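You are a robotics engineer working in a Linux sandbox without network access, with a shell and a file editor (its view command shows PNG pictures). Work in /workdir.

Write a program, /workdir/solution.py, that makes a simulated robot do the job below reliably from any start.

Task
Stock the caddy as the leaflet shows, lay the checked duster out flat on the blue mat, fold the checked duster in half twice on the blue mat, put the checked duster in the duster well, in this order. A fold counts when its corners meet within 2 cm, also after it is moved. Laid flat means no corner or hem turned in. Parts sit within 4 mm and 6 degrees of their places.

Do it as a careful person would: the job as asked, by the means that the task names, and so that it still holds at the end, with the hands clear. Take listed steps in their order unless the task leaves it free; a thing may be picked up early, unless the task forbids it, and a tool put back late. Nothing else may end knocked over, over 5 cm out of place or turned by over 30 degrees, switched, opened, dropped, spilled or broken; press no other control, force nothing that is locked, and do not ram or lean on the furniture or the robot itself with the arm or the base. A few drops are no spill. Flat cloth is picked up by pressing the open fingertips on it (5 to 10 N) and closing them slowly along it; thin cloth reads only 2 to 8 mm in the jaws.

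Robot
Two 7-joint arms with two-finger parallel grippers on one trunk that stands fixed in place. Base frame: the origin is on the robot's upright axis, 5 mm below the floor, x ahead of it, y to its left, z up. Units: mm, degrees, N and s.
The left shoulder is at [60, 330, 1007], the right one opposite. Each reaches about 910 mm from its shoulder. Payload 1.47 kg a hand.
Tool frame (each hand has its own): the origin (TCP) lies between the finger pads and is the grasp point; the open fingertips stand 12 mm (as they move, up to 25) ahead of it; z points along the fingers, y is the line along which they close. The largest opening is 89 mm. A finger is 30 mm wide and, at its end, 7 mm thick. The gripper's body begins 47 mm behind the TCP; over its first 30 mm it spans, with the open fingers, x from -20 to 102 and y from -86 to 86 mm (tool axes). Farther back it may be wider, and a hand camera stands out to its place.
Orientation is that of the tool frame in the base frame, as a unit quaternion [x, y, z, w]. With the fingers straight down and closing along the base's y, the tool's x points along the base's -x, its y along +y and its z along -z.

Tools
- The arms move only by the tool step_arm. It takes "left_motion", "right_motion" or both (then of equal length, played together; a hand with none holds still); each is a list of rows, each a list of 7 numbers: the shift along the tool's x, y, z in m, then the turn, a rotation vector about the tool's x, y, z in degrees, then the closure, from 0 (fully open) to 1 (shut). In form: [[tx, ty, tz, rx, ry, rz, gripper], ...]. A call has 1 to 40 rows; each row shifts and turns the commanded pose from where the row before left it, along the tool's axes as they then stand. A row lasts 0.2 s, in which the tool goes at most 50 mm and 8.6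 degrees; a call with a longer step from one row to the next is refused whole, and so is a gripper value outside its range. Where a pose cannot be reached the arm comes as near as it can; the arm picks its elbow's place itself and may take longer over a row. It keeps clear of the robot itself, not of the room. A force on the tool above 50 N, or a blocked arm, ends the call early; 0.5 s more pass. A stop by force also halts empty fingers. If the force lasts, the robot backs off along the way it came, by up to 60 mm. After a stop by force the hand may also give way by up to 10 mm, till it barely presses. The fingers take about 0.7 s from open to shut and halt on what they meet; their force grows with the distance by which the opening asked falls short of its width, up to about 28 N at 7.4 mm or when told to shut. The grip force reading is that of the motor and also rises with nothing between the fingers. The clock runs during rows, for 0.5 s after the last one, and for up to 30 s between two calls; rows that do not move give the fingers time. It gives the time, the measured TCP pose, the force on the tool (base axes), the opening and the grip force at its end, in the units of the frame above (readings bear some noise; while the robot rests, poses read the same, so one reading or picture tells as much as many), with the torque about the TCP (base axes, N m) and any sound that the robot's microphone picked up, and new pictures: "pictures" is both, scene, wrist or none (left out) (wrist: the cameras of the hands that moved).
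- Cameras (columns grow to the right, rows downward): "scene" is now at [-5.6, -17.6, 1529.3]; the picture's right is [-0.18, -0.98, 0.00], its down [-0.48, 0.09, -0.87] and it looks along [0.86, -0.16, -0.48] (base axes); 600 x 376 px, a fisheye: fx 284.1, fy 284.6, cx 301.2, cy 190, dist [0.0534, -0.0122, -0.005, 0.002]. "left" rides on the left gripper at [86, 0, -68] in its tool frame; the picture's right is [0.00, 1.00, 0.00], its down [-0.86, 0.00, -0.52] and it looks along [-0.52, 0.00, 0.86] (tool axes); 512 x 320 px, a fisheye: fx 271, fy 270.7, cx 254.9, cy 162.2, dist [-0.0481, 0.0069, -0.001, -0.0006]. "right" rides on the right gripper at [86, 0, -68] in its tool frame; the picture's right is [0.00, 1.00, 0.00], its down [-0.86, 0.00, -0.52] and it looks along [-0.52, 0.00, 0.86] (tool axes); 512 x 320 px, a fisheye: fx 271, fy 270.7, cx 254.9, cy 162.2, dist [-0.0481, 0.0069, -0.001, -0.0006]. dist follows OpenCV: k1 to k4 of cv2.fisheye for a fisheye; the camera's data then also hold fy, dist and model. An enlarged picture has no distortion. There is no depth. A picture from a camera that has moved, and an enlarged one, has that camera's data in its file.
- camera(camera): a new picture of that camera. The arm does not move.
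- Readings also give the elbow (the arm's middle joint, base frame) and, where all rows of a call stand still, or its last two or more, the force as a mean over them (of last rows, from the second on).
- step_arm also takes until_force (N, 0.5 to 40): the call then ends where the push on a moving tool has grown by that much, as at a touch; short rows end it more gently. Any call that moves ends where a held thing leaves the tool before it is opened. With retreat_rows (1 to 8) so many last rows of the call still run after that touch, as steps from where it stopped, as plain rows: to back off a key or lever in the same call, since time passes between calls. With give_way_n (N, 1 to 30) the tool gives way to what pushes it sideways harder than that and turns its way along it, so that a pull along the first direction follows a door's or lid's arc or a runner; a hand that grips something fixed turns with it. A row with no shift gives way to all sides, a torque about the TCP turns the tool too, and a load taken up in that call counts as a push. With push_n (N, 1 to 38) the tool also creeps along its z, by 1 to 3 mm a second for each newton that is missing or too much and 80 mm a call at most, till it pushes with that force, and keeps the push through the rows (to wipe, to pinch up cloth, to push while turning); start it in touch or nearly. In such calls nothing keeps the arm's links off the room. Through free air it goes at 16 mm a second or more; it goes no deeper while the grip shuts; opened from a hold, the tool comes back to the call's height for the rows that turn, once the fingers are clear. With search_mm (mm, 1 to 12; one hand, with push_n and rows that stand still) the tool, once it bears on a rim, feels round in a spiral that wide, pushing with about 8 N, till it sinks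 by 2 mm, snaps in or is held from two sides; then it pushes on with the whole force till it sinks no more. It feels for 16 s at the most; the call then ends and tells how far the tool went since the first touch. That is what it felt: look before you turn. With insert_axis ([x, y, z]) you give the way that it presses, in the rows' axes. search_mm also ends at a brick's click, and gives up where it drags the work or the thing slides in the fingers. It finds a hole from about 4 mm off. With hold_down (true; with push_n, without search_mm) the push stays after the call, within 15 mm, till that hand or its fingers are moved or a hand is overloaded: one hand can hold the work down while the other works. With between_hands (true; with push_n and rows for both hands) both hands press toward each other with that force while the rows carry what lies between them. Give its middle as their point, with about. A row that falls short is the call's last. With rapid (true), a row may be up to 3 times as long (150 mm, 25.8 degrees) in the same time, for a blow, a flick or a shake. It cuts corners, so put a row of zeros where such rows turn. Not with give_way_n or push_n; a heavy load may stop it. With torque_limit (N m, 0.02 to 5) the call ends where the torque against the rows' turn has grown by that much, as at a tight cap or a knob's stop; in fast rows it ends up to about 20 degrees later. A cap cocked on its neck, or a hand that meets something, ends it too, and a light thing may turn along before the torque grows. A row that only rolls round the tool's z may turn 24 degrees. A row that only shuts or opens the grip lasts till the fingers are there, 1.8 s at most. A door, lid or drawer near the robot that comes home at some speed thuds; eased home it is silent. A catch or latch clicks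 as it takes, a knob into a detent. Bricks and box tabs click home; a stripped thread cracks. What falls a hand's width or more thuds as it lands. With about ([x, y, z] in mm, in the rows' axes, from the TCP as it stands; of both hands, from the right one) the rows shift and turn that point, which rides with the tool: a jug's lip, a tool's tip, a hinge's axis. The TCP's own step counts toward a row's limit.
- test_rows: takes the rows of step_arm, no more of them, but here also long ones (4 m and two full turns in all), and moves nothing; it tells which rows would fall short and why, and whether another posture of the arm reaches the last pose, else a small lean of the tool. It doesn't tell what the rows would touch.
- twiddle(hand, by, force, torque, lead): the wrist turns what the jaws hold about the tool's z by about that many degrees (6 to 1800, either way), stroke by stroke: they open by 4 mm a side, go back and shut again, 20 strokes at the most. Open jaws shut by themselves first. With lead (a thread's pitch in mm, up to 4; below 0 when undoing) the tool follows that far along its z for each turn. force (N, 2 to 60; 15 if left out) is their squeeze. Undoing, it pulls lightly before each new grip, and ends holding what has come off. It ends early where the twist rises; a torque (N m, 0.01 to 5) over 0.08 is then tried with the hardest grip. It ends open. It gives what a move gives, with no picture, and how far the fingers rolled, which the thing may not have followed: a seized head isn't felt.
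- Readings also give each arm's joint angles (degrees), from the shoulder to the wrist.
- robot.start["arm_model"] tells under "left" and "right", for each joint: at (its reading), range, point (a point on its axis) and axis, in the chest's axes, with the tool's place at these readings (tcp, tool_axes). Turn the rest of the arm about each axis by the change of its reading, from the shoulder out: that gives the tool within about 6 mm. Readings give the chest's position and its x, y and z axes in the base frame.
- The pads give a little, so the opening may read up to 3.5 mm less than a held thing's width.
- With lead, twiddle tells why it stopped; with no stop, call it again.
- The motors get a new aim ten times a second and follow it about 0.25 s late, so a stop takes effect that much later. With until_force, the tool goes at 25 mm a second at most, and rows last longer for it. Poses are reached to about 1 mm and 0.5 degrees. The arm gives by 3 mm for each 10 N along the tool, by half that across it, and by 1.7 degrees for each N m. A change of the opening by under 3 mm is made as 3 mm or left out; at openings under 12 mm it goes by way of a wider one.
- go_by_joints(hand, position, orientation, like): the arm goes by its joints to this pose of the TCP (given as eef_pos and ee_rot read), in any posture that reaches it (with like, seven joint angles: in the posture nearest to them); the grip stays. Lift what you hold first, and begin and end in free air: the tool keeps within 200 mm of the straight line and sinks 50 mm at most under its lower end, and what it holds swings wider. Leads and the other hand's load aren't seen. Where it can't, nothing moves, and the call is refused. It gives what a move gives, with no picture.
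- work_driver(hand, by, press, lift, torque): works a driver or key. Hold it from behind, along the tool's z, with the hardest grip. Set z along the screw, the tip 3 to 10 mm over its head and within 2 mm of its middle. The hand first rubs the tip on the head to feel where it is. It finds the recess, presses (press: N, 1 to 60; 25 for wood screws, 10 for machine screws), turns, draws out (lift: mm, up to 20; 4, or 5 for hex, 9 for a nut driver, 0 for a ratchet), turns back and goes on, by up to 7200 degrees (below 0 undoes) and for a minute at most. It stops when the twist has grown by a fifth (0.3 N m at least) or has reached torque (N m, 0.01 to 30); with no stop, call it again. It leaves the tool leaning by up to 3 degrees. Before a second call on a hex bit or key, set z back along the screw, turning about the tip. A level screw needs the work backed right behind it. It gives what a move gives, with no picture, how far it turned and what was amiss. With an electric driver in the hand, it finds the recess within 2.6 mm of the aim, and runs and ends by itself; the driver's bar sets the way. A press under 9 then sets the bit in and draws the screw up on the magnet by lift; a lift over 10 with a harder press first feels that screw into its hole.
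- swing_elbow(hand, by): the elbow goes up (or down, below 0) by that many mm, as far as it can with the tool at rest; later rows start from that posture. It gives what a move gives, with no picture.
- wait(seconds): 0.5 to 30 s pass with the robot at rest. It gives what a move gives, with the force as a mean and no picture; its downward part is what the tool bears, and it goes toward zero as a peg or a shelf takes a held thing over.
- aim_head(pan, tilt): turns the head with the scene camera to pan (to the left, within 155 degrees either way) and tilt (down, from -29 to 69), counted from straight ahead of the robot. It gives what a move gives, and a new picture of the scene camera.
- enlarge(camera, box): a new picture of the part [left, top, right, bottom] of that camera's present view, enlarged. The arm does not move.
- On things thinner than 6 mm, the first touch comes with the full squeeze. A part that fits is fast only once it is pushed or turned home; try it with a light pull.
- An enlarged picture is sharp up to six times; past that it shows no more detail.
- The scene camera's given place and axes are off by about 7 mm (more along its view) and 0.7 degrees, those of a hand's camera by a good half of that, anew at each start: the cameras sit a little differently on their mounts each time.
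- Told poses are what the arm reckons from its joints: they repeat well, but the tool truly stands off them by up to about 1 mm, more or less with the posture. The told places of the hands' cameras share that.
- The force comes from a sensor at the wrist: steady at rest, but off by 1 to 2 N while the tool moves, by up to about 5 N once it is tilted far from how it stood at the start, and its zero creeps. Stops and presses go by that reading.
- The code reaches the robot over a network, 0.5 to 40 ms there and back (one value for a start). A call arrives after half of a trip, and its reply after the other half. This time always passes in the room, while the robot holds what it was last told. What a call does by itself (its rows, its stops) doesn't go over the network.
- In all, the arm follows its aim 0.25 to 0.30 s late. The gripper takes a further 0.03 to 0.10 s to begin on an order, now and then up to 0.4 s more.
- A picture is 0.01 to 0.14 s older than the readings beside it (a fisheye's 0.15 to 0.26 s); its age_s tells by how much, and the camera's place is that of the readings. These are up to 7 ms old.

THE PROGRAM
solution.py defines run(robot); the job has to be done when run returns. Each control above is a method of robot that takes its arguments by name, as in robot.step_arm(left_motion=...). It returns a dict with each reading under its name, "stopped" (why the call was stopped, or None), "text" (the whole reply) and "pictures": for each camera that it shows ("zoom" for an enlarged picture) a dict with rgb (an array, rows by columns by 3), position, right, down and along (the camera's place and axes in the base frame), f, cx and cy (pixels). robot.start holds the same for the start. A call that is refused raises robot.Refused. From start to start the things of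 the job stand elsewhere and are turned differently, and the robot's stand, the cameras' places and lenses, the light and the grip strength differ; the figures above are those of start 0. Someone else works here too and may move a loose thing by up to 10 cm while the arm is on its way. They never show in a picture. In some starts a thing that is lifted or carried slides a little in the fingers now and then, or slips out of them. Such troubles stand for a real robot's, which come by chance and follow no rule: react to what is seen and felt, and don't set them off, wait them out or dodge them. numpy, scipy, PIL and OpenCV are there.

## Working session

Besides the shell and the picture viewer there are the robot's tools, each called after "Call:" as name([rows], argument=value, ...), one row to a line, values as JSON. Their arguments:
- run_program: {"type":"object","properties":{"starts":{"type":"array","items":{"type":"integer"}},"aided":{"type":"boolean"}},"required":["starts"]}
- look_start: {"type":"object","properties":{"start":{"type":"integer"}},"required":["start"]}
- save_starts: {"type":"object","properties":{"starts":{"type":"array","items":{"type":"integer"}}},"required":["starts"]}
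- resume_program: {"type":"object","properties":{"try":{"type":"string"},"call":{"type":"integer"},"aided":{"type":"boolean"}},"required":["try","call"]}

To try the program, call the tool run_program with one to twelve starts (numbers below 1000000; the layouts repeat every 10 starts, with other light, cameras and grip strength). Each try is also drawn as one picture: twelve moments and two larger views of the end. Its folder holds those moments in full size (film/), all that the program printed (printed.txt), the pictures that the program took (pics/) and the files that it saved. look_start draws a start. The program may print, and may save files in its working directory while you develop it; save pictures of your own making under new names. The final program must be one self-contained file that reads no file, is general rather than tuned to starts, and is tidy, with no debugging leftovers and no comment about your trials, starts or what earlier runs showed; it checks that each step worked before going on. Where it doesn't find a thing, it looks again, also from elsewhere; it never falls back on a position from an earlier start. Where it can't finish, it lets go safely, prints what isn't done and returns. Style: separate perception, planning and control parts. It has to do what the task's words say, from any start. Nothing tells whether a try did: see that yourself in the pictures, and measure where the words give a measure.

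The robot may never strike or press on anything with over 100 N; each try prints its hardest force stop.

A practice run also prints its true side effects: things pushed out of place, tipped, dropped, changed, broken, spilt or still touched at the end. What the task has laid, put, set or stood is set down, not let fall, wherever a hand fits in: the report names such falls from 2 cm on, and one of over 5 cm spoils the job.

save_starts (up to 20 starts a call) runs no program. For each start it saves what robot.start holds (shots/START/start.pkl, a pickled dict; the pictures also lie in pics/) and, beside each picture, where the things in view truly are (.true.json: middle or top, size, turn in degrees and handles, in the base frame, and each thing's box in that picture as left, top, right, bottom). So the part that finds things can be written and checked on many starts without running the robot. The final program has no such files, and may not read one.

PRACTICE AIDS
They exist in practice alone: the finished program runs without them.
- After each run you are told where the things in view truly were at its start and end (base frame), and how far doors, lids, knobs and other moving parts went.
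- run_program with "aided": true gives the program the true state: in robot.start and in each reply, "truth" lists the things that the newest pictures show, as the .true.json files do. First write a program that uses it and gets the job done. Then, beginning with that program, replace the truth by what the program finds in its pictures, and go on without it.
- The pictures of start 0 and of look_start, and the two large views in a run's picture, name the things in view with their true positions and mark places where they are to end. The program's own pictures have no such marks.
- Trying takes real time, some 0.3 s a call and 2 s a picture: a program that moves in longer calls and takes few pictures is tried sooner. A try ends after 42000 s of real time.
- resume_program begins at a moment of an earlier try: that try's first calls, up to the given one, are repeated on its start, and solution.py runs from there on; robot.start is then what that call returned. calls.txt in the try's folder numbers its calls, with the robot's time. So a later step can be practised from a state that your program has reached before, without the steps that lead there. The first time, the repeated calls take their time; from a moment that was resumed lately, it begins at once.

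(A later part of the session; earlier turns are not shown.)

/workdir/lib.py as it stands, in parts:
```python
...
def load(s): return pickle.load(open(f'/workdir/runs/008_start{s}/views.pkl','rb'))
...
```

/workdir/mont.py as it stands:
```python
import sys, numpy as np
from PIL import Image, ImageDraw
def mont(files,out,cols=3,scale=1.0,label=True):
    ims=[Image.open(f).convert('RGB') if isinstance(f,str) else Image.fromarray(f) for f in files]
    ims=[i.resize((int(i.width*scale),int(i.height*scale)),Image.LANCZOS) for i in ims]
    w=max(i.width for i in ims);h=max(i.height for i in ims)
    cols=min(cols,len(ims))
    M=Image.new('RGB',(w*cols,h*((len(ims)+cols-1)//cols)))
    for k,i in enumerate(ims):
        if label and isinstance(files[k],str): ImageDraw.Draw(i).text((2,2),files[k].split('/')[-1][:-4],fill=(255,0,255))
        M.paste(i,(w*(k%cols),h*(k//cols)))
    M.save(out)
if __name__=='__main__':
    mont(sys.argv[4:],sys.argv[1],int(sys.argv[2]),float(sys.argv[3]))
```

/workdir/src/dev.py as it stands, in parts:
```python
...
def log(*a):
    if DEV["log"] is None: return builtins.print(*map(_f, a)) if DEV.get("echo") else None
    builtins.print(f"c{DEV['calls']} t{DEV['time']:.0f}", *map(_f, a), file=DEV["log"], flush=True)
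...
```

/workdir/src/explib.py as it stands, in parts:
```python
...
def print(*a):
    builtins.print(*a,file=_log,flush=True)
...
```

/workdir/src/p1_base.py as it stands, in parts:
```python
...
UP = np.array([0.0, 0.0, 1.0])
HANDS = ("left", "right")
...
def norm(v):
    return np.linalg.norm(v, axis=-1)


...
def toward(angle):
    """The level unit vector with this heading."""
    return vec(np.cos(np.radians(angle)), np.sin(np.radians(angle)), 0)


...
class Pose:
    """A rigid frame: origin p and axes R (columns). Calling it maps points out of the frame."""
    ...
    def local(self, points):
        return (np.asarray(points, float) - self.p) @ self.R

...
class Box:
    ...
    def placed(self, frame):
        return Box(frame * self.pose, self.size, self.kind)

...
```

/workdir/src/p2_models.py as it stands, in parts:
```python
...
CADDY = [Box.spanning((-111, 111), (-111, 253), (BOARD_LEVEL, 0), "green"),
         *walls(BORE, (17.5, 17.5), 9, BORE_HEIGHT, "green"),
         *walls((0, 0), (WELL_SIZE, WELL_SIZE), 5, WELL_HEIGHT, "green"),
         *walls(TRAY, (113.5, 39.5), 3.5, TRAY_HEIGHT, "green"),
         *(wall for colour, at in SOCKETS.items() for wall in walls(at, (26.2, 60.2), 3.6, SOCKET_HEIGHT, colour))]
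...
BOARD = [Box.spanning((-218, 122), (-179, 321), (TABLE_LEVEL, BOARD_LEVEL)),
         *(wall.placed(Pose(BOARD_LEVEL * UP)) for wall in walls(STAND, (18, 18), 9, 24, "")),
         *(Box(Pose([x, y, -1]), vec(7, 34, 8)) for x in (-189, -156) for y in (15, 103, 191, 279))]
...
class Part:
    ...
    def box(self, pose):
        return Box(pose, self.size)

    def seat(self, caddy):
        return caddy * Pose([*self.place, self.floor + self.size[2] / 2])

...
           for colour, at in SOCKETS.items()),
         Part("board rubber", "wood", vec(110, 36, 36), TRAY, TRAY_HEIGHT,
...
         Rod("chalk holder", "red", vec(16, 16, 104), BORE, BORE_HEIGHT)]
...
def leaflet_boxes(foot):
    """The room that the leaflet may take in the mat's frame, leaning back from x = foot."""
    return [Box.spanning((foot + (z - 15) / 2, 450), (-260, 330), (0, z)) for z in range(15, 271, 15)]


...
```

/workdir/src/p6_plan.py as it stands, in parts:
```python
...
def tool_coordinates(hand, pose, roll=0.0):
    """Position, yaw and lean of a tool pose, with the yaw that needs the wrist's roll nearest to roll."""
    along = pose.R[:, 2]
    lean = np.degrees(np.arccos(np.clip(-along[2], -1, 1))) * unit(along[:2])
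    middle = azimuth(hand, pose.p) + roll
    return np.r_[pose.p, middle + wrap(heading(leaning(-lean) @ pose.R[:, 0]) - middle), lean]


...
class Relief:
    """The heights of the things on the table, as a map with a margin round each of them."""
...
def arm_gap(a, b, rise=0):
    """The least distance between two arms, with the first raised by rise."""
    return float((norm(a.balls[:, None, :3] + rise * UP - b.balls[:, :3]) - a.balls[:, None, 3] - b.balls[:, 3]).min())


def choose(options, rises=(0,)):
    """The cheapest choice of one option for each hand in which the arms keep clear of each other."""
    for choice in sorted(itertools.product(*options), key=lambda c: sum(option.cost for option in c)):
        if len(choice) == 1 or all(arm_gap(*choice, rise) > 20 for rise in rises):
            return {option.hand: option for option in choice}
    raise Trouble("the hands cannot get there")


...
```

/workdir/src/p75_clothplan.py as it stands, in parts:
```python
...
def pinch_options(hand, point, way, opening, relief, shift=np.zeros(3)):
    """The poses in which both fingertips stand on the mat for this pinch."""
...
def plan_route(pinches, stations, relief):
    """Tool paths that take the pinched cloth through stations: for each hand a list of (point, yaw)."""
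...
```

```bash
cd /workdir && cat src/p8_control.py src/p90_site.py src/dev.py exp/f1.py exp/r2.py exp/r3.py; cat mksite.py sm.sh lg.sh
```

```text
# ======================================================================================
# Control: arms and cameras
# ======================================================================================

ROW_TIME, ROWS_PER_CALL, ROW_TURN = 0.2, 40, 8.0


def closure_for(opening):
    return float(np.clip(1 - opening / MAX_OPENING, 0, 1))


def as_path(poses):
    return poses if isinstance(poses, list) else [poses]


class Arms:
    """Moves the hands through tool poses given in the base frame."""

    def __init__(self, robot):
        self.robot, self.state = robot, dict(robot.start)
        self.closure = {hand: 1.0 if self.state[f"{hand}_grip_force"] > 5 else closure_for(self.opening(hand))
                        for hand in HANDS}
        self.aims = {}

    def pose(self, hand):
        return Pose(self.state[f"{hand}_eef_pos"], Rotation.from_quat(self.state[f"{hand}_ee_rot"]).as_matrix())

    def opening(self, hand):
        return float(self.state[f"{hand}_opening"])

    def force(self, hand):
        return vec(*self.state[f"{hand}_ft_force"])

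    def shape(self, hand):
        return [box.placed(self.pose(hand)) for box in hand_boxes(self.opening(hand))]

    def coordinates(self, hand):
        """Where the next rows begin: under a load that bends the arm, this is its last aim and not its reading."""
        roll = self.state[f"{hand}_joint angles"][6] * (1 if hand == "left" else -1)
        return tool_coordinates(hand, self.aims.pop(hand, self.pose(hand)), roll)

    def play(self, rows, **options):
        """Runs rows for one hand or both; gives the reason if they were stopped."""
        for first in range(0, max(map(len, rows.values())), ROWS_PER_CALL):
            motions = {f"{hand}_motion": np.array(r[first:first + ROWS_PER_CALL], float).tolist()
                       for hand, r in rows.items()}
            self.state.update(self.robot.step_arm(**motions, **options))
            if self.state["stopped"]:
                if "as much as was asked" not in self.state["stopped"]: log("   STOPPED:", self.state["stopped"][:150], [self.force(h) for h in rows])  # DEV
                return self.state["stopped"]
        return None

    def rows_along(self, paths, speed):
        """Rows that lead the hands through their waypoints in step with each other."""
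        knots = {hand: np.array([self.coordinates(hand), *(tool_coordinates(hand, pose) for pose in path)])
                 for hand, path in paths.items()}
        legs = np.array([np.diff(k, axis=0) for k in knots.values()])
        lengths = np.maximum(norm(legs[..., :3]) / (speed * ROW_TIME),
                             (np.abs(legs[..., 3]) + norm(legs[..., 4:])) / ROW_TURN).max(0)
        times = np.r_[0, np.cumsum(lengths + 1e-6)]
        ticks = np.linspace(0, times[-1], int(np.ceil(times[-1])) + 1)
        rows = {}
        for hand, knot in knots.items():
            poses = [tool_pose(c[:3], c[3], c[4:]) for c in np.array([np.interp(ticks, times, k) for k in knot.T]).T]
            steps = [a.inverse() * b for a, b in zip(poses, poses[1:])]
            rows[hand] = [[*s.p / 1000, *Rotation.from_matrix(s.R).as_rotvec(degrees=True), self.closure[hand]]
                          for s in steps]
        return rows

    def still(self, hand, count):
        return [[0] * 6 + [self.closure[hand]]] * count

    def move(self, paths, speed=230, settle=2, loaded=False):
        """Moves through free air; each hand is given a pose or a list of them, and leans where it must."""
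        paths = {hand: [within_reach(hand, pose) for pose in as_path(path)] for hand, path in paths.items()}
        rows = self.rows_along(paths, speed)
        stopped = self.play({hand: r + self.still(hand, settle) for hand, r in rows.items()})
        if stopped:
            raise Trouble(f"a move was {stopped}")
        for hand, path in paths.items():
            miss, twist = norm(self.pose(hand).p - path[-1].p), angle_between(self.pose(hand).R, path[-1].R)
            if miss > 3 + 9 * loaded or twist > 1.5 + loaded: log("   off", hand, tool_coordinates(hand, path[-1]), miss, twist, spare_reach(hand, path[-1]), self.state[f"{hand}_joint angles"], [l for l in self.state["text"].split("\n") if not l.startswith(("left_", "right_", "time", "chest", "head")) and "allow a turn" not in l][:2])  # DEV
            if miss > 25 or twist > 8:
                raise Trouble(f"the {hand} hand fell short of its aim")
            if loaded:
                self.aims[hand] = path[-1]

    def travel(self, paths, settle=2):
        """Moves hands that are not tied to each other, in an order that keeps the arms apart."""
        paths = {hand: as_path(path) for hand, path in paths.items()}
        for group in moving_order({hand: self.pose(hand) for hand in HANDS}, paths):
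            self.move({hand: paths[hand] for hand in group}, settle=settle)

    def park(self, poses):
        """Moves to these poses, high over the table, and there restores a posture that has drifted."""
        for attempt in range(2):
            try:
                self.travel(poses)
            except Trouble:
                if attempt:
                    raise
            for hand, pose in poses.items():
                joints = self.state[f"{hand}_joint angles"]
                if joints[1] < 0 or abs(joints[2]) > 30 or joints[5] < 0:
                    self.restore(hand, pose)
            if all(norm(self.pose(hand).p - pose.p) < 25 for hand, pose in poses.items()):
                return

    def restore(self, hand, pose):
        before = self.state[f"{hand}_joint angles"]  # DEV
        with contextlib.suppress(self.robot.Refused):
            self.state.update(self.robot.go_by_joints(hand=hand, position=pose.p.tolist(), like=PARKED_JOINTS,
                                                      orientation=Rotation.from_matrix(pose.R).as_quat().tolist()))
        log("   restore", hand, np.round(before), np.round(self.state[f"{hand}_joint angles"]), self.state["stopped"])  # DEV

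    def touch(self, hand, path, force, speed=25):
        """Moves slowly toward a pose, or through a list of them, until the hand meets this force; tells whether it did."""
        return bool(self.play(self.rows_along({hand: as_path(path)}, speed), until_force=force))

    def grip(self, openings, rows=1):
        """Sets the openings of the hands, spread over so many rows."""
        ramps = {hand: np.linspace(self.closure[hand], closure_for(width), rows + 1)[1:]
                 for hand, width in openings.items()}
        self.closure.update({hand: ramp[-1] for hand, ramp in ramps.items()})
        return self.play({hand: [[0] * 6 + [c] for c in ramp] for hand, ramp in ramps.items()})

    def lift(self, hands, height, speed):
        """Raises the hands from where they are, whatever they hold."""
        if hands:
            paths = {hand: [within_reach(hand, self.pose(hand).shifted(height * UP))] for hand in hands}
            self.play(self.rows_along(paths, speed))

    def press_and_grip(self, shifts, force, opening):
        """Presses the fingertips down and brings them slowly to this opening, while each hand moves by its shift."""
        count, rows = 1 + int(max(abs(self.opening(hand) - opening) for hand in shifts) / 3.5), {}
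        for hand, shift in shifts.items():
            step = self.pose(hand).R.T @ shift / count / 1000
            ramp = np.linspace(self.closure[hand], closure_for(opening), count + 1)[1:]
            rows[hand] = self.still(hand, 4) + [[*step, 0, 0, 0, closure] for closure in ramp]
            self.closure[hand] = ramp[-1]
            rows[hand] += self.still(hand, 2)
        down = unit(-sum(self.pose(hand).R[2] for hand in shifts))
        return self.play(rows, push_n=force, insert_axis=down.tolist())


class Cameras:
    """Takes enlarged pictures and keeps what is known of each camera's mounting error and colour cast."""

    def __init__(self, robot, arms):
        self.robot, self.arms = robot, arms
        self.mounts = {name: np.zeros(6) for name in ("scene", *HANDS)}
        self.whites, self.lenses, self.places = {}, {}, {}
        for hand in HANDS:
            picture = robot.start["pictures"].get(hand) or robot.camera(camera=hand)["pictures"][hand]
            self.lenses[hand], self.places[hand] = picture, arms.pose(hand).inverse() * told_pose(picture)

    def aim_head(self, pan, tilt):
        self.lenses["scene"] = self.robot.aim_head(pan=pan, tilt=tilt)["pictures"]["scene"]
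        self.places["scene"] = told_pose(self.lenses["scene"])

    def look(self, name, target, radius):
        """An enlarged view of what lies within radius of target."""
        lens = self.lenses[name]
        local = (self.arms.pose(name) * self.places[name] if name in HANDS else self.places[name]).local(target)
        size = vec(*lens["rgb"].shape[1::-1])
        half = np.clip(lens["f"] * np.arctan2(radius, norm(local)), size[0] / 12, size[1] / 2)
        middle = np.clip(fisheye_pixel(lens, local), half, size - half)
        box = [int(round(v)) for v in (*(middle - half), *(middle + half))]
        picture = self.robot.enlarge(camera=name, box=box)["pictures"]["zoom"]
        view = View(picture, self.mounts[name], screens=[box for hand in HANDS for box in self.arms.shape(hand)])
        view.balance(self.whites.setdefault(name, white_point(view)))
        keep_view(name, picture, view, self)  # DEV
        return view


# ======================================================================================
# The job: finding the workplace
# ======================================================================================

WORK_AHEAD = vec(700, 150, 755)


class Site:
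    """The robot with its workplace: where the caddy and the mat are, and how the cameras sit."""

    def __init__(self, robot):
        self.arms = Arms(robot)
        self.cameras = Cameras(robot, self.arms)
        self.caddy = self.mat = None
        self.parts = {}

    def obstacles(self, without=None):
        """The boxes of the caddy, its board and the parts as last seen."""
        return ([box.placed(self.caddy) for box in CADDY + BOARD]
                + [part.box(pose) for part, pose in self.parts.items() if part is not without])

    def relief(self, more=(), without=None, margin=4):
        return Relief(self.mat, [*self.obstacles(without), *more], margin)

    def follow_caddy(self, view):
        """Takes note if the caddy has been shifted."""
        hidden_by = [part.box(pose) for part, pose in self.parts.items()]
        frame, support = fit_model(view, self.caddy, CADDY_RIMS, (5, 3, 2), (10, 10, 0.01, 2), hidden_by)
        log("caddy", frame.p - self.caddy.p, frame.yaw - self.caddy.yaw, support)  # DEV
        if support < 0.5:
            guess = match_model(view, CADDY_MODEL, self.caddy, (290, 400), (0,), range(-30, 31, 2))
            frame, support = fit_model(view, guess, CADDY_RIMS, (8, 5, 3, 2), (30, 30, 0.01, 5), hidden_by)
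        if support > 0.5 and norm(frame(CADDY[0].corners()) - self.caddy(CADDY[0].corners())).max() > 1.5:
            self.caddy = frame

    def survey(self):
        self.arms.park(PARKED)
        for pan, tilt in ((8, 48), (25, 44), (-12, 44)):
            self.cameras.aim_head(pan, tilt)
            view = self.cameras.look("scene", turn_z(pan - 8) @ WORK_AHEAD, 650)
            around, yaws = Pose(WORK_AHEAD), range(-20, 21, 2)
            self.caddy = match_model(view, CADDY_MODEL, around, (400, 800), (0,), yaws)
            self.mat = match_model(view, MAT_MODEL, around.shifted(TABLE_LEVEL * UP), (400, 900), (0,), yaws)
            if self.calibrate_hands() and self.calibrate_head():
                return
        raise Trouble("the caddy and the mat were not found")

    def calibrate_hands(self):
        """The left camera looks at the caddy and the right one at the mat, each from four sides."""
        frames = {"left": self.caddy * Pose([0, 130, 0]), "right": self.mat * Pose([0, 0, 65])}
        views = {hand: [] for hand in HANDS}
        for at, yaw, lean in (((-70, -30, 200), -80, (10, -12)), ((-180, 0, 210), 0, (58, 0)),
                              ((-70, 30, 200), 80, (10, 12)), ((-60, 0, 200), 0, (25, 0))):
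            self.arms.move({hand: within_reach(hand, frames[hand] * tool_pose(at, yaw, lean)) for hand in HANDS},
                           settle=3)
            for hand in HANDS:
                views[hand].append(self.cameras.look(hand, frames[hand].p, 300))
        supports = self.fit_hands(views)
        log("hands", supports, self.cameras.mounts, off_truth(self.caddy, "duster well"), off_truth(self.mat, "blue mat"))  # DEV
        self.arms.park(PARKED)
        return min(supports) > 0.55

    def fit_hands(self, views):
        mounts = self.cameras.mounts
        mounts["left"], self.caddy, first = calibrate(views["left"], CADDY_MODEL, self.caddy, 24)
        level = Pose([*self.mat.p[:2], self.caddy.p[2] + TABLE_LEVEL], self.mat.R)
        mounts["right"], self.mat, second = calibrate(views["right"], MAT_MODEL, level, 0)
        return first, second

    def calibrate_head(self):
        """Finds the head camera's mounting error from the caddy and the mat, whose places are known by now."""
        views = [self.cameras.look("scene", self.caddy([0, 70, 0]), 270), self.cameras.look("scene", self.mat.p, 320)]
        self.cameras.mounts["scene"], support = fit_mount(views, (CADDY_MODEL, MAT_MODEL), (self.caddy, self.mat))
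        log("head", support, self.cameras.mounts["scene"])  # DEV
        return support > 0.55


# ---------------- DEV ONLY ----------------
import pickle, builtins, time, traceback, os
np.set_printoptions(precision=1, suppress=True, linewidth=200)
DEV = dict(truth={}, time=0.0, calls=0, n=0, log=None, all=[])
def _f(a):
    if isinstance(a, (float, np.floating)): return f"{a:.2f}"
    if isinstance(a, Pose): return f"<{a.p} yaw {a.yaw:.1f} z {a.R[:,2].round(2).tolist()}>"
    if isinstance(a, (list, tuple)): return "[" + " ".join(_f(x) for x in a) + "]"
    if isinstance(a, dict): return "{" + " ".join(f"{k}:{_f(x)}" for k, x in a.items()) + "}"
    return str(a)
def log(*a):
    if DEV["log"] is None: return builtins.print(*map(_f, a)) if DEV.get("echo") else None
    builtins.print(f"c{DEV['calls']} t{DEV['time']:.0f}", *map(_f, a), file=DEV["log"], flush=True)
class Spy:
    def __init__(self, robot):
        self.robot, self.start, self.Refused = robot, robot.start, robot.Refused
        DEV["log"] = open("log.txt", "w"); self.note(robot.start)
    def note(self, r):
        DEV["time"] = r.get("time", DEV["time"])
        if "left_elbow" in r:
            with open("states.pkl", "ab") as f: pickle.dump(dict(call=DEV["calls"], **{k: v for k, v in r.items() if k.startswith(("left_", "right_"))}), f)
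        if r.get("pictures") and r.get("truth"):
            DEV["all"] = r["truth"]
            for t in r["truth"]: DEV["truth"][t["name"]] = t
    def __getattr__(self, name):
        def call(**kw):
            r = getattr(self.robot, name)(**kw); DEV["calls"] += 1; self.note(r); return r
        return call
def keep_view(name, picture, view, cams):
    DEV["n"] += 1; view.number = DEV["n"]
    site = DEV.get("site")
    fr = {k: (f.p, f.R) for k, f in (("caddy", site.caddy), ("mat", site.mat)) if f is not None} if site else {}
    pic = dict(picture); pic["rgb"] = cv2.imencode(".png", picture["rgb"])[1]
    pickle.dump(dict(name=name, picture=pic, mount=cams.mounts[name], mounts=cams.mounts, white=cams.whites[name], truth=DEV["all"], call=DEV["calls"], tag=DEV.get("tag"),
                     hands={h: (cams.arms.pose(h).p, cams.arms.pose(h).R, cams.arms.opening(h)) for h in HANDS}, **fr), open(f"v{DEV['n']:03d}.pkl", "wb"))
def true_frame(name):
    t = DEV["truth"].get(name)
    return t and Pose(t["top"], turn_z(t["yaw"] + 90))
def off_truth(frame, name):
    t = true_frame(name)
    return None if t is None else np.r_[frame.p - t.p, wrap(frame.yaw - t.yaw)]
def true_corners():
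    t = DEV["truth"].get("checked duster")
    return None if t is None else np.array(t["own_corners"])
def guarded(main):
    def run(robot):
        try: main(Spy(robot))
        except Exception as e:
            log(traceback.format_exc()); builtins.print("EXC", repr(e)[:200])
    return run
def cloth_truth(mat):
    t = DEV["truth"].get("checked duster")
    return "" if t is None else str(mat.local(true_corners()).round().astype(int).tolist()).replace(" ", "") + f" open {t['lies_open']} top {int(t['top_z'] - mat.p[2])}"
def log_cloth(D, sheet):
    log("LOOK", sheet.view.number, f"share {sheet.share:.2f}", sheet.sides().round().astype(int), f"rag {sheet.raggedness():.0f}", "|", cloth_truth(D.mat))
def log_truth(D, tag):
    if not DEV["truth"]: return
    DEV["tag"] = tag; v = D.site.cameras.look("scene", D.mat.p if norm(D.arms.pose("left").p - D.site.caddy.p) > 150 else D.site.caddy.p, 300)
    log("  ", tag, v.number, cloth_truth(D.mat))
def spread_of(tag):
    K = true_corners(); d = norm(K[:, None] - K); M = DEV["site"].mat; L = M.local(K)
    if tag == "F1":
        o = np.argsort(L[:, 1]); log("RESULT F1", (L[o[0]] - L[o[1]]).round(), (L[o[2]] - L[o[3]]).round(), round(d[o[0], o[1]]), round(d[o[2], o[3]]))
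    else: log("RESULT", tag, round(d.max()), str((L - at_height(L.mean(0), L[:, 2].min())).round().astype(int).tolist()).replace(" ", ""))
def part_error(part, pose, full=False):
    T = [t for t in DEV["all"] if t["name"].split()[-1] == part.name.split()[-1]]
    if pose is None or not T: return "-"
    t = min(T, key=lambda t: norm(pose.p - t["centre"])); tilt = np.degrees(np.arccos(np.clip(pose.R[2, 2], -1, 1)))
    if full: return f"{pose.p - t['centre']} yaw {wrap(pose.yaw - t['yaw'] + 90, 180):.1f} tilt {tilt:.0f}/{t['tilt']}"
    return f"{norm(pose.p - t['centre']):.1f}" + (f"(t{tilt:.0f}/{t['tilt']})" if abs(tilt - t["tilt"]) > 3 else "")
def main(robot):
    rng = np.random.default_rng(int(robot.start["pictures"]["scene"]["rgb"].sum()))
    DEV.update(edge=int(rng.integers(2)), op1=int(rng.choice([34, 52])), off2=int(rng.choice([40, 65]))); DEV["op2"] = DEV["op1"] + 4
    site = DEV["site"] = Site(robot); site.survey(); S = Stocker(site); S.stock()
    log("STOCKED", [p.name for p in S.missing()], {k: DEV[k] for k in ("edge", "op1", "off2")})
    D = Duster(site)
    c = D.spread(); log("FLAT", cloth_truth(D.mat)); D.fold_once(c); D.look(); spread_of("F1"); D.fold_again(); S = D.look(); spread_of("F2")
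    D.stow(); D.arms.park(PARKED); DEV["tag"] = "top"; site.cameras.look("scene", site.caddy.p, 150); spread_of("WELL")
run = guarded(main)
def main(robot):
    site = resume_site(robot); D = Duster(site); arms = D.arms
    sheet = D.look(); K = true_corners(); o = np.argsort(K[:, 1]); r, l = at_height(K[o[:2]].mean(0), D.mat.p[2]), at_height(K[o[2:]].mean(0), D.mat.p[2])
    way = unit(l - r); ahead = np.cross(way, UP); far = (sheet.corners[1].p + sheet.corners[2].p) / 2
    P = choose([pinch_options("left", (l + r) / 2 + 5 * ahead, way, 36, D.relief), pinch_options("right", far - 12 * ahead, way, 36, D.relief)][:NH])
    D.hover(P); D.gather(P); log_truth(D, "pinched")
    for s, z in ((0, 110), (0, 160), (25, 120), (100, 40), (150, 15), (170, 3)):
        arms.move({h: p.pose.shifted(z * UP - s * way) for h, p in P.items()}, speed=100, loaded=True)
        if z in (110, 160, 40): log_truth(D, "down")
    arms.grip({h: 16 for h in P}); arms.lift(P, 30, 50); arms.lift(P, 150, 200); D.look(); spread_of("F2")
run = guarded(main)
NH = 1
def main(robot):
    site = resume_site(robot); D = Duster(site); arms = D.arms
    sheet = D.look(); c = sheet.middle
    P = {"left": Pinch("left", tool_pose(c + 13 * UP, -90), 0, c, D.ahead, 85, np.zeros(3))}
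    D.hover(P); arms.move({"left": P["left"].pose.shifted(12 * UP)}, speed=90); arms.touch("left", arms.pose("left").shifted(-25 * UP), 2, speed=12)
    z = arms.pose("left").p[2]
    rows = arms.rows_along({"left": [tool_pose(at_height(D.mat([-20, 90, 0]), z), 0)]}, 30); arms.play(rows, push_n=3)
    arms.lift(P, 150, 150); sheet = D.look(); K = true_corners()
    o = np.argsort(K[:, 0]); n, f = at_height(K[o[:2]].mean(0), D.mat.p[2]), at_height(K[o[2:]].mean(0), D.mat.p[2])
    way = unit(f - n); side = np.cross(UP, way); mid = (n + f) / 2; w = ((sheet.corners[2].p + sheet.corners[3].p) / 2 - mid) @ side
    P = choose([pinch_options("right", mid + 4 * side, way, 36, D.relief), pinch_options("left", mid + (w - 10) * side, way, 36, D.relief)])
    D.hover(P); D.gather(P); log_truth(D, "pinched")
    for s, z in ((0, 110), (-100, 160), (-75, 120), (0, 40), (50, 15), (70, 3)):
        arms.move({h: p.pose.shifted(z * UP + s * way) for h, p in P.items()}, speed=100, loaded=True)
        if z in (110, 160, 40): log_truth(D, "down")
    arms.grip({h: 16 for h in P}); arms.lift(P, 30, 50); arms.lift(P, 150, 200); D.look(); spread_of("F2")
run = guarded(main)
import sys,glob,pickle,numpy as np
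m={};w={}
for f in sorted(glob.glob(f'/workdir/runs/{sys.argv[1]}/v*.pkl')):
    d=pickle.load(open(f,'rb')); m[d['name']]=np.array(d['mount']).tolist(); w[d['name']]=np.array(d['white']).tolist()
    if 'mounts' in d: m={k:np.array(v).tolist() for k,v in d['mounts'].items()}
open('/workdir/tmp/site.py','w').write(f'''def resume_site(robot):
    site = DEV["site"] = Site(robot); site.cameras.aim_head(8, 48)
    site.caddy, site.mat = Pose{tuple(a.tolist() for a in d['caddy'])}, Pose{tuple(a.tolist() for a in d['mat'])}
    site.cameras.mounts = {{k: np.array(v) for k, v in {m}.items()}}; site.cameras.whites = {{k: np.array(v) for k, v in {w}.items()}}
    return site
''')
#!/bin/bash
for d in /workdir/runs/$1*; do echo "== ${d##*/} rounds $(grep -c ' width ' $d/log.txt) smooth $(grep -c ' smooth ' $d/log.txt)"; grep -E 'STOCKED|TROUBLE|FLAT|RESULT|Error|Trouble:|STOPPED' $d/log.txt | sed 's/<run_path>.Trouble: //' | cut -c1-${2:-130}; done
#!/bin/bash
for d in /workdir/runs/$1*; do echo "== ${d##*/}"; grep -v ' off .*\[\]$' $d/log.txt | grep -v '^    ' | grep -Ev "${2:-zzzz}" | cut -c1-${3:-230}; done
```

```bash
cd /workdir && sed -n 1,194p src/p2_models.py | grep -v '^$' | sed -n 40,175p
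```

```text
    Where the fingers have no room beside its seat, it slides down the last bit inside the seat's walls.
    The jaws hold it with an opening that falls short of its width by squeeze.
    """
    name: str
    colour: str
    size: np.ndarray
    place: tuple
    mouth: float
    mark: Box = None
    rounding: float = 0.0
    slide: float = 0.0
    squeeze: float = 9.0
    spins, floor = (0, 180), 0.0
    def box(self, pose):
        return Box(pose, self.size)
    def seat(self, caddy):
        return caddy * Pose([*self.place, self.floor + self.size[2] / 2])
    def usual_poses(self, caddy):
        """Where it is worth looking first, because walls hide much of the part there."""
        return [self.seat(caddy)]
    def is_seated(self, pose, caddy):
        offset = self.seat(caddy).inverse() * pose
        return norm(offset.p) < 3.5 and min(angle_between(offset.R, turn_z(spin)) for spin in self.spins) < 5
    def height(self, R):
        return float(np.abs(R[2]) @ self.size)
    def edges(self):
        return Box(Pose(), self.size - self.rounding).edge_points(4)
    def marked_edges(self):
        return [np.vstack(both) for both in zip(self.edges, self.mark.edge_points(4))]
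    def faces(self):
        return Box(Pose(), self.size).face_points(4)
    def contour(self, eye, marked=False):
        """Points and directions of the edges that face the eye, with or without the mark's, in the part's frame."""
        points, directions = self.marked_edges if marked else self.edges
        seen = Box(Pose(), self.size - self.rounding).hit(eye, unit(points - eye)) > norm(points - eye) - 0.3
        return points[seen], directions[seen]
    def skin(self, eye):
        """Points on the faces that turn to the eye, their apparent areas, and a number for each face."""
        points, normals = self.faces
        weights = np.sum(unit(eye - points) * normals, -1)
        return [column[weights > 0.12] for column in (points, weights, normals @ (1, 2, 3))]
    def lookalikes(self, pose):
        """The poses in which the part fills the same space."""
        return [pose * Pose(R=R) for R in QUARTER_TURNS if np.allclose(np.abs(R) @ self.size, self.size)]
    def ways_to_lie(self):
        """One turn for each shape that it can show at rest, with its length along x unless it stands."""
        shapes = {tuple(np.abs(R) @ self.size): R for R in QUARTER_TURNS}
        return [R for (x, y, _), R in shapes.items() if x >= y]
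class Rod(Part):
    """The chalk holder: a round red body with a white stick of chalk at its upper end."""
    spins, floor = tuple(range(0, 360, 15)), 2.0
    profile = ((-52, 27, 38, 38.1, 52), (8, 8, 6.2, 4.9, 4.9))
    def contour(self, eye, marked=False):
        side = unit(np.cross(eye, UP))
        away = np.cross(side, UP) * np.sign(eye[2])
        heights = np.r_[np.arange(-48, 36, 4.0), 43, 46, 49]
        radii = np.interp(heights, *self.profile)
        points = [np.outer(heights, UP) + s * np.outer(radii, side) for s in (-1, 1)]
        directions = [np.tile(UP, (2 * len(heights), 1))]
        arc = np.radians(np.linspace(-55, 55, 7))
        for height, radius in ((51.5, 4.6), (37.3, -5), (-51.5, -7.7)):
            points.append(height * UP + radius * (np.outer(np.cos(arc), away) + np.outer(np.sin(arc), side)))
            directions.append(np.outer(np.cos(arc), side) - np.outer(np.sin(arc), away))
        return np.vstack(points), np.vstack(directions)
    def skin(self, eye):
        points = np.vstack([8 * toward(heading(eye) + a) + np.outer(range(-48, 30, 4), UP) for a in (-35, 0, 35)])
        return points, np.ones(len(points)), np.ones(len(points))
    def usual_poses(self, caddy):
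        return [self.seat(caddy), caddy * Pose([*STAND, BOARD_LEVEL + self.size[2] / 2])]
    def is_seated(self, pose, caddy):
        return norm(pose.p - self.seat(caddy).p) < 4 and pose.R[2, 2] > np.cos(np.radians(6))
    def lookalikes(self, pose):
        return [pose]
    def ways_to_lie(self):
        return [turn([0, angle, 0]) for angle in (0, 90, -90)]
CARTON_LABEL = Box.spanning((-12, 12), (-24.3, 24.3), (12.1, 35.9))
# In the order of the leaflet's steps; within a step the farther place comes first.
PARTS = [*(Part(f"{colour} carton", colour, vec(24, 58, 85), at, SOCKET_HEIGHT, CARTON_LABEL, squeeze=5.0)
           for colour, at in SOCKETS.items()),
         Part("board rubber", "wood", vec(110, 36, 36), TRAY, TRAY_HEIGHT,
              Box.spanning((-54.5, 54.5), (-17.5, 17.5), (-17.8, -6)), rounding=1.0, slide=10.0),
         Rod("chalk holder", "red", vec(16, 16, 104), BORE, BORE_HEIGHT)]
# The side of the square duster as it lies loosely spread.
DUSTER_SIZE, CHECK_PITCH, CHECK_MARGIN = 285.0, 39.0, 25.0
MAX_OPENING = 89.0
CAMERA_PLACE = vec(86, 0, -68)
def leaflet_boxes(foot):
    """The room that the leaflet may take in the mat's frame, leaning back from x = foot."""
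    return [Box.spanning((foot + (z - 15) / 2, 450), (-260, 330), (0, z)) for z in range(15, 271, 15)]
def fingertip_lead(opening):
    """How far the fingertips stand ahead of the TCP."""
    return float(np.interp(opening, (0, 25, 45, 70, 89), (25, 24.5, 22.5, 18, 12)))
def hand_boxes(opening):
    """A hand's shape in its tool frame."""
    tip, gap, boxes = fingertip_lead(opening), opening / 2, []
    for s in (-1, 1):
        boxes += [Box.spanning((-15, 15), (s * gap, s * (gap + 11)), (tip - 38, tip), "finger"),
                  Box(Pose([0, s * (gap + 22), tip - 62], turn([35 * s, 0, 0])), vec(26, 16, 52), "finger"),
                  Box.spanning((-8, 8), (0, s * (gap + 42)), (tip - 95, tip - 77))]
    return boxes + [Box.spanning((-23, 23), (-50, 50), (-90, -45)), Box.spanning((-38, 38), (-48, 48), (-250, -90)),
                    Box.spanning((-56, -30), (-18, 18), (-117, -75)), Box.spanning((66, 107), (-18, 18), (-97, -57))]
@functools.lru_cache(maxsize=None)
def hand_points(opening):
    """Points all over a hand's surface in its tool frame, with some room round all but the fingers."""
    points = []
    for box in hand_boxes(opening):
        size, spacing = (box.size, 5) if box.kind == "finger" else (box.size + 10, 10)
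        grid = np.array(list(itertools.product(*(np.linspace(-1, 1, int(s / spacing) + 2) for s in size))))
        points.append(box.pose(grid[np.abs(grid).max(1) == 1] * size / 2))
    return np.vstack(points)
# A nearly shut hand as balls (x, y, z, radius) in its tool frame.
HAND_BALLS = np.array([(0, 0, 5, 24), (0, -25, -45, 32), (0, 25, -45, 32), (0, 0, -90, 48), (0, 0, -140, 48),
                       (0, 0, -195, 48), (0, 0, -247, 52), (-43, 0, -96, 26), (86, 0, -77, 28)], float)
ARM_RADIUS = 52.0
```

```bash
cd /workdir && cat lib.py pick.py tmp/ds.py; grep -E '^(def|class|    def) ' src/p1_base.py; ls runs/040_start54 | head -20
```

```text
import glob,pickle,time,sys
for _f in sorted(glob.glob('/workdir/src/p[0-9]*.py'))+['/workdir/src/dev.py']: exec(compile(open(_f).read(),_f,'exec'))
from mont import mont
DEV['echo']=True
np.set_printoptions(precision=2,suppress=True,linewidth=170)
def load(s): return pickle.load(open(f'/workdir/runs/008_start{s}/views.pkl','rb'))
def tr(S,n): return [t for t in S['truth'] if t['name']==n]
def lv(f,n=None):
    """load a kept view: returns View with .d (dict), .caddy, .mat"""
    if n is not None: f=f'/workdir/runs/{f}/v{n:03d}.pkl'
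    d=pickle.load(open(f,'rb')); p=d['picture']; p['rgb']=cv2.imdecode(p['rgb'],1)
    v=View(p,d['mount'],d['white'],[b.placed(Pose(a,R)) for a,R,o in d['hands'].values() for b in hand_boxes(o)])
    v.d=d; v.caddy=Pose(*d['caddy']) if 'caddy' in d else None; v.mat=Pose(*d['mat']) if 'mat' in d else None; v.img=p['rgb']; v.file=f
    return v
def draw_rims(v,frame,rims,img=None,col=(255,0,255)):
    img=v.img.copy() if img is None else img
    for r in rims:
        for u in v.project(frame(r.points()[0])): cv2.circle(img,(int(u[0]*8),int(u[1]*8)),8,col,-1,cv2.LINE_AA,3)
    return img
def grey(a): return np.dstack([np.clip(a*255,0,255).astype(np.uint8)]*3)
def tf(v,name):
    t=[t for t in v.d['truth'] if t['name']==name]
    return Pose(t[0]['top'],turn_z(t[0]['yaw']+90)) if t else None
def tk(v):
    t=[t for t in v.d['truth'] if t['name']=='checked duster']
    return np.array(t[0]['own_corners']) if t else np.zeros((0,3))
def draw_sil(S,K=(),lines=False,tips=None):
    im=grey(.4+S.lines*8) if lines else np.clip(S.rgb*200/max(1,np.percentile(S.rgb,98)),0,255).astype(np.uint8)
    px=lambda p:tuple(int(round(a)) for a in S.pixels_at(p))
    for t in S.tips() if tips is None else tips:
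        for d in (t.onward,t.backward): cv2.line(im,px(t.p),px(t.p+30*d),(255,0,255),1,cv2.LINE_AA)
        cv2.putText(im,f'{t.trueness:.2f}',px(t.p-22*t.inward+[4,-16,0]),0,.5,(255,255,255),1)
    for k in K: cv2.circle(im,px(S.view.on_level(S.view.project(k),S.frame.p[2])),5,(0,255,0),1)
    return im[70:520,70:590]
def sil(v): return Silhouette(v, v.mat * Pose([-6, -4, 0]), MAT_SIZE / 2 + [7, 10])
def draw_sil(S,K=()):
    im=np.clip(S.rgb*210/max(1,np.percentile(S.rgb,98)),0,255).astype(np.uint8).copy()
    cv2.polylines(im,[S.pixels_at(S.outline).round().astype(np.int32)],True,(255,0,255),1)
    for k in K: cv2.circle(im,tuple(S.pixels_at(k).round().astype(int).tolist()),3,(0,255,0),-1)
    return im[::-1,::-1].copy()
def states(run):
    out=[]
    with open(f'/workdir/runs/{run}/states.pkl','rb') as f:
        while True:
            try: out.append(pickle.load(f))
            except EOFError: return out
def bright(im,size=None):
    im=np.clip(im*min(2.5,210/np.percentile(im,98)),0,255).astype(np.uint8)
    return im if size is None else cv2.resize(im,size,interpolation=cv2.INTER_AREA)
def draw_part(v,part,pose,size=150,half=75,poses=()):
    im=bright(v.img).copy(); u=v.project(pose.p); h=half*v.scale_at(pose.p)
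    M=np.array([[size/2/h,0,size/2-u[0]*size/2/h],[0,size/2/h,size/2-u[1]*size/2/h]]); im=cv2.warpAffine(im,M,(size,size))
    for P,c in zip((pose,*poses),((0,255,0),(255,0,255))):
        for q in v.project(P(part.contour(P.local(v.pose.p))[0]))@M[:,:2].T+M[:,2]: cv2.circle(im,tuple((q*8).astype(int).tolist()),4,c,-1,cv2.LINE_AA,3)
    return im
"""pick.py size cols run:n,n,n[:crop] ..."""
from lib import *
size,cols=int(sys.argv[1]),int(sys.argv[2]); ims=[]
for a in sys.argv[3:]:
    r,ns=a.split(':')
    for n in ns.split(','):
        z=n.endswith('z'); v=lv(r,int(n.rstrip('z'))); im=bright(v.img).copy(); K=tk(v)
        for k,c in zip(K,((0,255,0),(255,0,255),(0,255,255),(255,255,255))): cv2.circle(im,tuple(int(a) for a in np.clip(v.project(k),-99,999)),2 if z else 3,c,-1)
        if z:
            t=[t for t in v.d['truth'] if t['name']=='checked duster'][0]; u=v.project(np.array(t['centre'])); h=int(max(np.abs(v.project(np.array(t['corners']))-u).max()*1.25,70)); im=cv2.getRectSubPix(im,(2*h,2*h),tuple(map(float,u)))
        im=cv2.resize(im,(size,size),interpolation=cv2.INTER_AREA); cv2.putText(im,f"{r.split('start')[-1]}:{n} {v.d['tag']}",(2,12),0,.42,(255,0,255),1); ims.append(im)
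mont(ims,'/workdir/tmp/a.png',cols)
import sys; sys.path.insert(0,'/workdir')
from lib import *
def views(pats,tag='s'):
    for p in pats:
        for r in sorted(glob.glob(f'/workdir/runs/{p}*')):
            last=None
            for f in sorted(glob.glob(r+'/v[0-9]*.pkl')):
                d=pickle.load(open(f,'rb'))
                if d['tag']!=tag: continue
                v=lv(f); K=tk(v)
                if len(K)==0 or (last is not None and np.abs(K-last).max()<12): continue
                last=K; v.open=[t for t in v.d['truth'] if t['name']=='checked duster'][0]['lies_open']
                v.held=any(a[2]<v.mat.p[2]+200 for a,R,o in v.d['hands'].values())
                yield v
class Trouble(Exception):
def vec(*values):
def norm(v):
def unit(v):
def wrap(angle, period=360.0):
def heading(v):
def toward(angle):
def at_height(point, z):
def turn(rotvec):
def turn_z(angle):
def angle_between(a, b):
class Pose:
    def __init__(self, p=(0, 0, 0), R=None):
    def __call__(self, points):
    def __mul__(self, other):
    def local(self, points):
    def inverse(self):
    def shifted(self, shift):
    def nudged(self, change):
    def slid(self, change):
    def yaw(self):
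class Box:
    def spanning(xs, ys, zs, kind=""):
    def placed(self, frame):
    def corners(self):
    def distance(self, points):
    def hit(self, origin, rays):
    def edge_points(self, spacing):
    def face_points(self, spacing):
class Rim:
    def points(self):
class Model:
def walls(centre, inner, thickness, height, kind):
calls.txt
film
film.png
log.txt
pics
printed.txt
solution.py
states.pkl
v001.pkl
v002.pkl
v003.pkl
v004.pkl
v005.pkl
v006.pkl
v007.pkl
v008.pkl
v009.pkl
v010.pkl
v011.pkl
v012.pkl
```

```bash
cd /workdir && sed -n 5,40p src/p2_models.py; python3 pick.py 330 3 040_start54:$(grep -E 'LOOK' runs/040_start54/log.txt | awk '{print $4}' | tail -5 | paste -sd,); grep -E 'LOOK' runs/040_start54/log.txt | tail -5 | cut -c1-200
```

```text
    "mat": (215, 32, 0.28, 1.2),
    "blue": (210, 26, 0.24, 1.2),
    "pink": (342, 33, 0.14, 0.66),
    "yellow": (53, 17, 0.48, 1.2),
    "white": (0, 360, -1.0, 0.24),
    "red": (0, 21, 0.55, 1.2),
    "wood": (28, 16, 0.26, 0.78),
}
MOUNT_DEVIATION = (5, 5, 5, 0.6, 0.6, 0.6)
QUARTER_TURNS = Rotation.create_group("O").as_matrix().round()

# The caddy's frame lies in the middle of the duster well's floor, x away from the robot, y to the sockets.
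SOCKETS = {"blue": (76, 214.5), "pink": (24, 214.5), "yellow": (-28, 214.5), "white": (-80, 214.5)}
TRAY, BORE = (45.3, 137.2), (-68, 137.2)
WELL_SIZE, WELL_HEIGHT, SOCKET_HEIGHT, TRAY_HEIGHT, BORE_HEIGHT = 212, 29.6, 23.3, 12, 30
BOARD_LEVEL, TABLE_LEVEL = -5, -16
CADDY = [Box.spanning((-111, 111), (-111, 253), (BOARD_LEVEL, 0), "green"),
         *walls(BORE, (17.5, 17.5), 9, BORE_HEIGHT, "green"),
         *walls((0, 0), (WELL_SIZE, WELL_SIZE), 5, WELL_HEIGHT, "green"),
         *walls(TRAY, (113.5, 39.5), 3.5, TRAY_HEIGHT, "green"),
         *(wall for colour, at in SOCKETS.items() for wall in walls(at, (26.2, 60.2), 3.6, SOCKET_HEIGHT, colour))]
CADDY_RIMS = [Rim((0, 0, WELL_HEIGHT), (222, 222), "green"), Rim((*BORE, BORE_HEIGHT), (35.5, 35.5), "bright"),
              *(Rim((*at, SOCKET_HEIGHT), size, "bright", sign) for at in SOCKETS.values()
                for size, sign in (((33.4, 67.4), 1), ((26.2, 60.2), -1)))]
MAT_SIZE = vec(380, 480)
CADDY_MODEL = Model(CADDY, {"green": 1, "blue": 2, "pink": 2, "yellow": 2}, CADDY_RIMS)
# The mat's far end is left out, because the leaflet may stand on it.
MAT_MODEL = Model([Box.spanning((-190, 100), (-240, 240), (-0.1, 0), "mat"), Box.spanning((100, 125), (-260, 260), (-0.1, 0))],
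                  {"mat": 1}, [Rim((0, 0, 0), MAT_SIZE, "mat", leeway=0, sides=Rim.sides[:3])])
# The board under the caddy, with the chalk holder's stand and the cleats that the cartons come between.
STAND = (-20, -155)
BOARD = [Box.spanning((-218, 122), (-179, 321), (TABLE_LEVEL, BOARD_LEVEL)),
         *(wall.placed(Pose(BOARD_LEVEL * UP)) for wall in walls(STAND, (18, 18), 9, 24, "")),
         *(Box(Pose([x, y, -1]), vec(7, 34, 8)) for x in (-189, -156) for y in (15, 103, 191, 279))]


c194 t426 LOOK 58 share 1.05 [294 293 298 289] rag 5 | [[-180,178,3],[-154,-92,3],[121,-83,6],[109,203,-1]] open 0.97 top 6
c216 t469 LOOK 67 share 0.53 [135 294 158 293] rag 10 | [[-110,196,0],[-103,-77,4],[-103,-88,-2],[-104,203,-2]] open 0.49 top 8
c218 t470 LOOK 68 share 0.53 [135 294 159 293] rag 10 | [[-110,196,0],[-103,-77,4],[-103,-88,-2],[-104,203,-2]] open 0.49 top 8
c236 t505 LOOK 74 share 0.27 [159 137 153 147] rag 5 | [[-105,68,0],[-83,105,-2],[-103,88,-2],[-114,88,-2]] open 0.24 top 26
c238 t506 LOOK 75 share 0.27 [158 138 153 147] rag 5 | [[-105,68,0],[-83,105,-2],[-103,88,-2],[-114,88,-2]] open 0.24 top 26
```

View /workdir/start0/pics/000_scene.png

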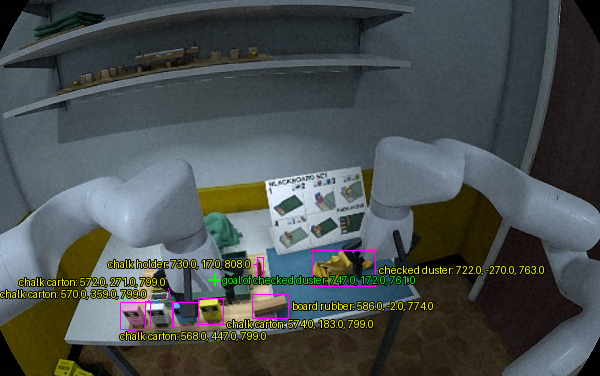

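```bash
cd /workdir && cat > tmp/fe.py <<'E'
import sys; sys.path.insert(0,'/workdir')
from lib import *
def sites():
    for s in range(50,60):
        r=f'040_start{s}'; f=sorted(glob.glob(f'/workdir/runs/{r}/v*.pkl'))[-1]; d=pickle.load(open(f,'rb'))
        caddy,mat=Pose(*d['caddy']),Pose(*d['mat'])
        foot=float([l for l in open(f'/workdir/runs/{r}/log.txt') if ' foot ' in l][0].split()[3])
        boxes=[b.placed(caddy) for b in CADDY+BOARD]+[p.box(p.seat(caddy)) for p in PARTS]+[b.placed(mat) for b in leaflet_boxes(foot)]
        yield s,caddy,mat,foot,Relief(mat,boxes)
if __name__=='__main__':
  for s,caddy,mat,foot,rel in sites():
    far=min(115,foot-40); left=float(np.clip(100-mat.p[1],100,215)); ym=left-142
    print(s,mat.p[:2].round(),round(mat.yaw),'foot',foot,'well in mat',mat.local(caddy.p)[:2].round(),end=' ')
    for near,fr in (HANDS,HANDS[::-1]):
        try:
            P=choose([pinch_options(near,mat([far-283,ym,0]),mat.R[:,1],34,rel),pinch_options(fr,mat([far-2,ym,0]),mat.R[:,1],34,rel)])
            print('|',near,'near',[tool_coordinates(h,p.pose)[3:].round().astype(int).tolist() for h,p in P.items()],round(arm_gap(*P.values())),end=' ')
            st={h:[(p.point+z*UP+y*mat.R[:,1],p.yaw) for y,z in ((0,170),(-30,160),(30,60),(130,5))] for h,p in P.items()}
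            plan_route(P,st,rel); print('ok',end=' ')
        except Trouble: print('X',end=' ')
    print()
E
python3 tmp/fe.py
```

```text
50 [ 723. -257.] 1 foot 141.0 well in mat [ 33. 430.] | left near [[1, 40, 1], [1, 24, 0]] 31 ok X 
51 [ 673. -255.] -5 foot 157.0 well in mat [ 32. 429.] | left near [[-5, 28, -3], [-5, 24, -2]] 28 ok X 
52 [ 699. -234.] 2 foot 168.0 well in mat [ 35. 429.] | left near [[2, 36, 1], [2, 20, 1]] 22 ok X 
53 [ 691. -229.] 2 foot 190.0 well in mat [ 32. 431.] | left near [[2, 36, 1], [2, 16, 0]] 23 ok X 
54 [ 704. -168.] 0 foot 190.0 well in mat [ 32. 429.] X X 
55 [ 698. -125.] 4 foot 178.0 well in mat [ 32. 429.] X X 
56 [ 711. -302.] 2 foot 190.0 well in mat [ 32. 428.] | left near [[2, 40, 1], [2, 20, 1]] 25 ok X 
57 [ 718. -101.] 5 foot 179.0 well in mat [ 36. 428.] X X 
58 [ 684. -297.] 0 foot 190.0 well in mat [ 34. 428.] | left near [[0, 36, 0], [0, 12, 0]] 25 ok X 
59 [714. -63.] 4 foot 190.0 well in mat [ 32. 429.] X X 
```

```bash
cd /workdir && cat > tmp/fe2.py <<'E'
from fe import *
for s,caddy,mat,foot,rel in sites():
    if s not in (50,56,54,59,51): continue
    far=min(115,foot-40); left=float(np.clip(100-mat.p[1],100,215))
    P=choose([pinch_options("left",mat([far-142,left-2,0]),mat.R[:,0],34,rel),pinch_options("right",mat([far-142,left-283,0]),mat.R[:,0],34,rel)])
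    print(s,mat.p[:2].round(),[round(p.yaw) for p in P.values()])
    for ym in (60,130):
      print('   ym',ym,end=': ')
      for th in (-15,0,15,30,45,135,150,165,180,195):
        c=mat([-35,ym,0]); d=toward(th); r=''
        try:
            st={h:[(c+sg*141*d+z*UP,P[h].yaw+th-90-mat.yaw) for z in (160,5)] for h,sg in zip(HANDS,(1,-1))}
            R=plan_route(P,st,rel); r+=f"{max(norm(tool_coordinates(h,q)[4:]) for h in R for q in R[h]):.0f}"
        except Trouble: r+='X'
        e=toward(th%180+90 if th%180<90 else th%180-90)
        try:
            Q=choose([pinch_options(h,c+sg*64*e,d,36,rel) for h,sg in zip(HANDS,(1,-1))]); r+=f"/{max(norm(tool_coordinates(h,q.pose)[4:]) for h,q in Q.items()):.0f}"
        except Trouble: r+='/X'
        print(f'{th}:{r}',end='  ')
      print()
E
cd tmp && time python3 fe2.py
```

```text
50 [ 723. -257.] [-89, -89]
   ym 60: -15:X/X  0:X/40  15:X/40  30:X/32  45:X/X  135:12/X  150:12/X  165:18/X  180:24/40  195:30/40  
   ym 130: -15:X/X  0:X/16  15:X/16  30:X/32  45:X/X  135:18/X  150:18/X  165:18/X  180:24/16  195:24/16  
51 [ 673. -255.] [-95, 85]
   ym 60: -15:X/40  0:X/16  15:X/16  30:X/40  45:X/X  135:0/X  150:6/X  165:X/40  180:X/16  195:X/16  
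   ym 130: -15:X/16  0:X/16  15:X/16  30:X/40  45:X/X  135:6/X  150:6/X  165:X/16  180:X/16  195:X/16  
54 [ 704. -168.] [-90, 90]
   ym 60: -15:X/16  0:X/16  15:X/16  30:X/32  45:24/X  135:6/X  150:12/X  165:X/16  180:X/16  195:X/16  
   ym 130: -15:X/16  0:X/16  15:30/16  30:24/X  45:24/X  135:18/X  150:18/X  165:X/16  180:X/16  195:X/16  
56 [ 711. -302.] [-88, -88]
   ym 60: -15:X/X  0:X/40  15:X/40  30:X/32  45:X/32  135:6/X  150:12/X  165:12/X  180:18/40  195:30/40  
   ym 130: -15:X/X  0:X/40  15:X/16  30:X/32  45:X/X  135:X/X  150:12/X  165:18/X  180:18/40  195:24/16  
59 [714. -63.] [-86, 94]
   ym 60: -15:X/16  0:X/16  15:24/16  30:18/X  45:12/X  135:12/X  150:18/X  165:24/16  180:X/16  195:X/16  
   ym 130: -15:X/16  0:X/16  15:X/16  30:18/X  45:12/X  135:30/X  150:24/X  165:30/16  180:X/16  195:X/16  
real	0m8.589s
user	0m8.714s
sys	0m0.060s
```

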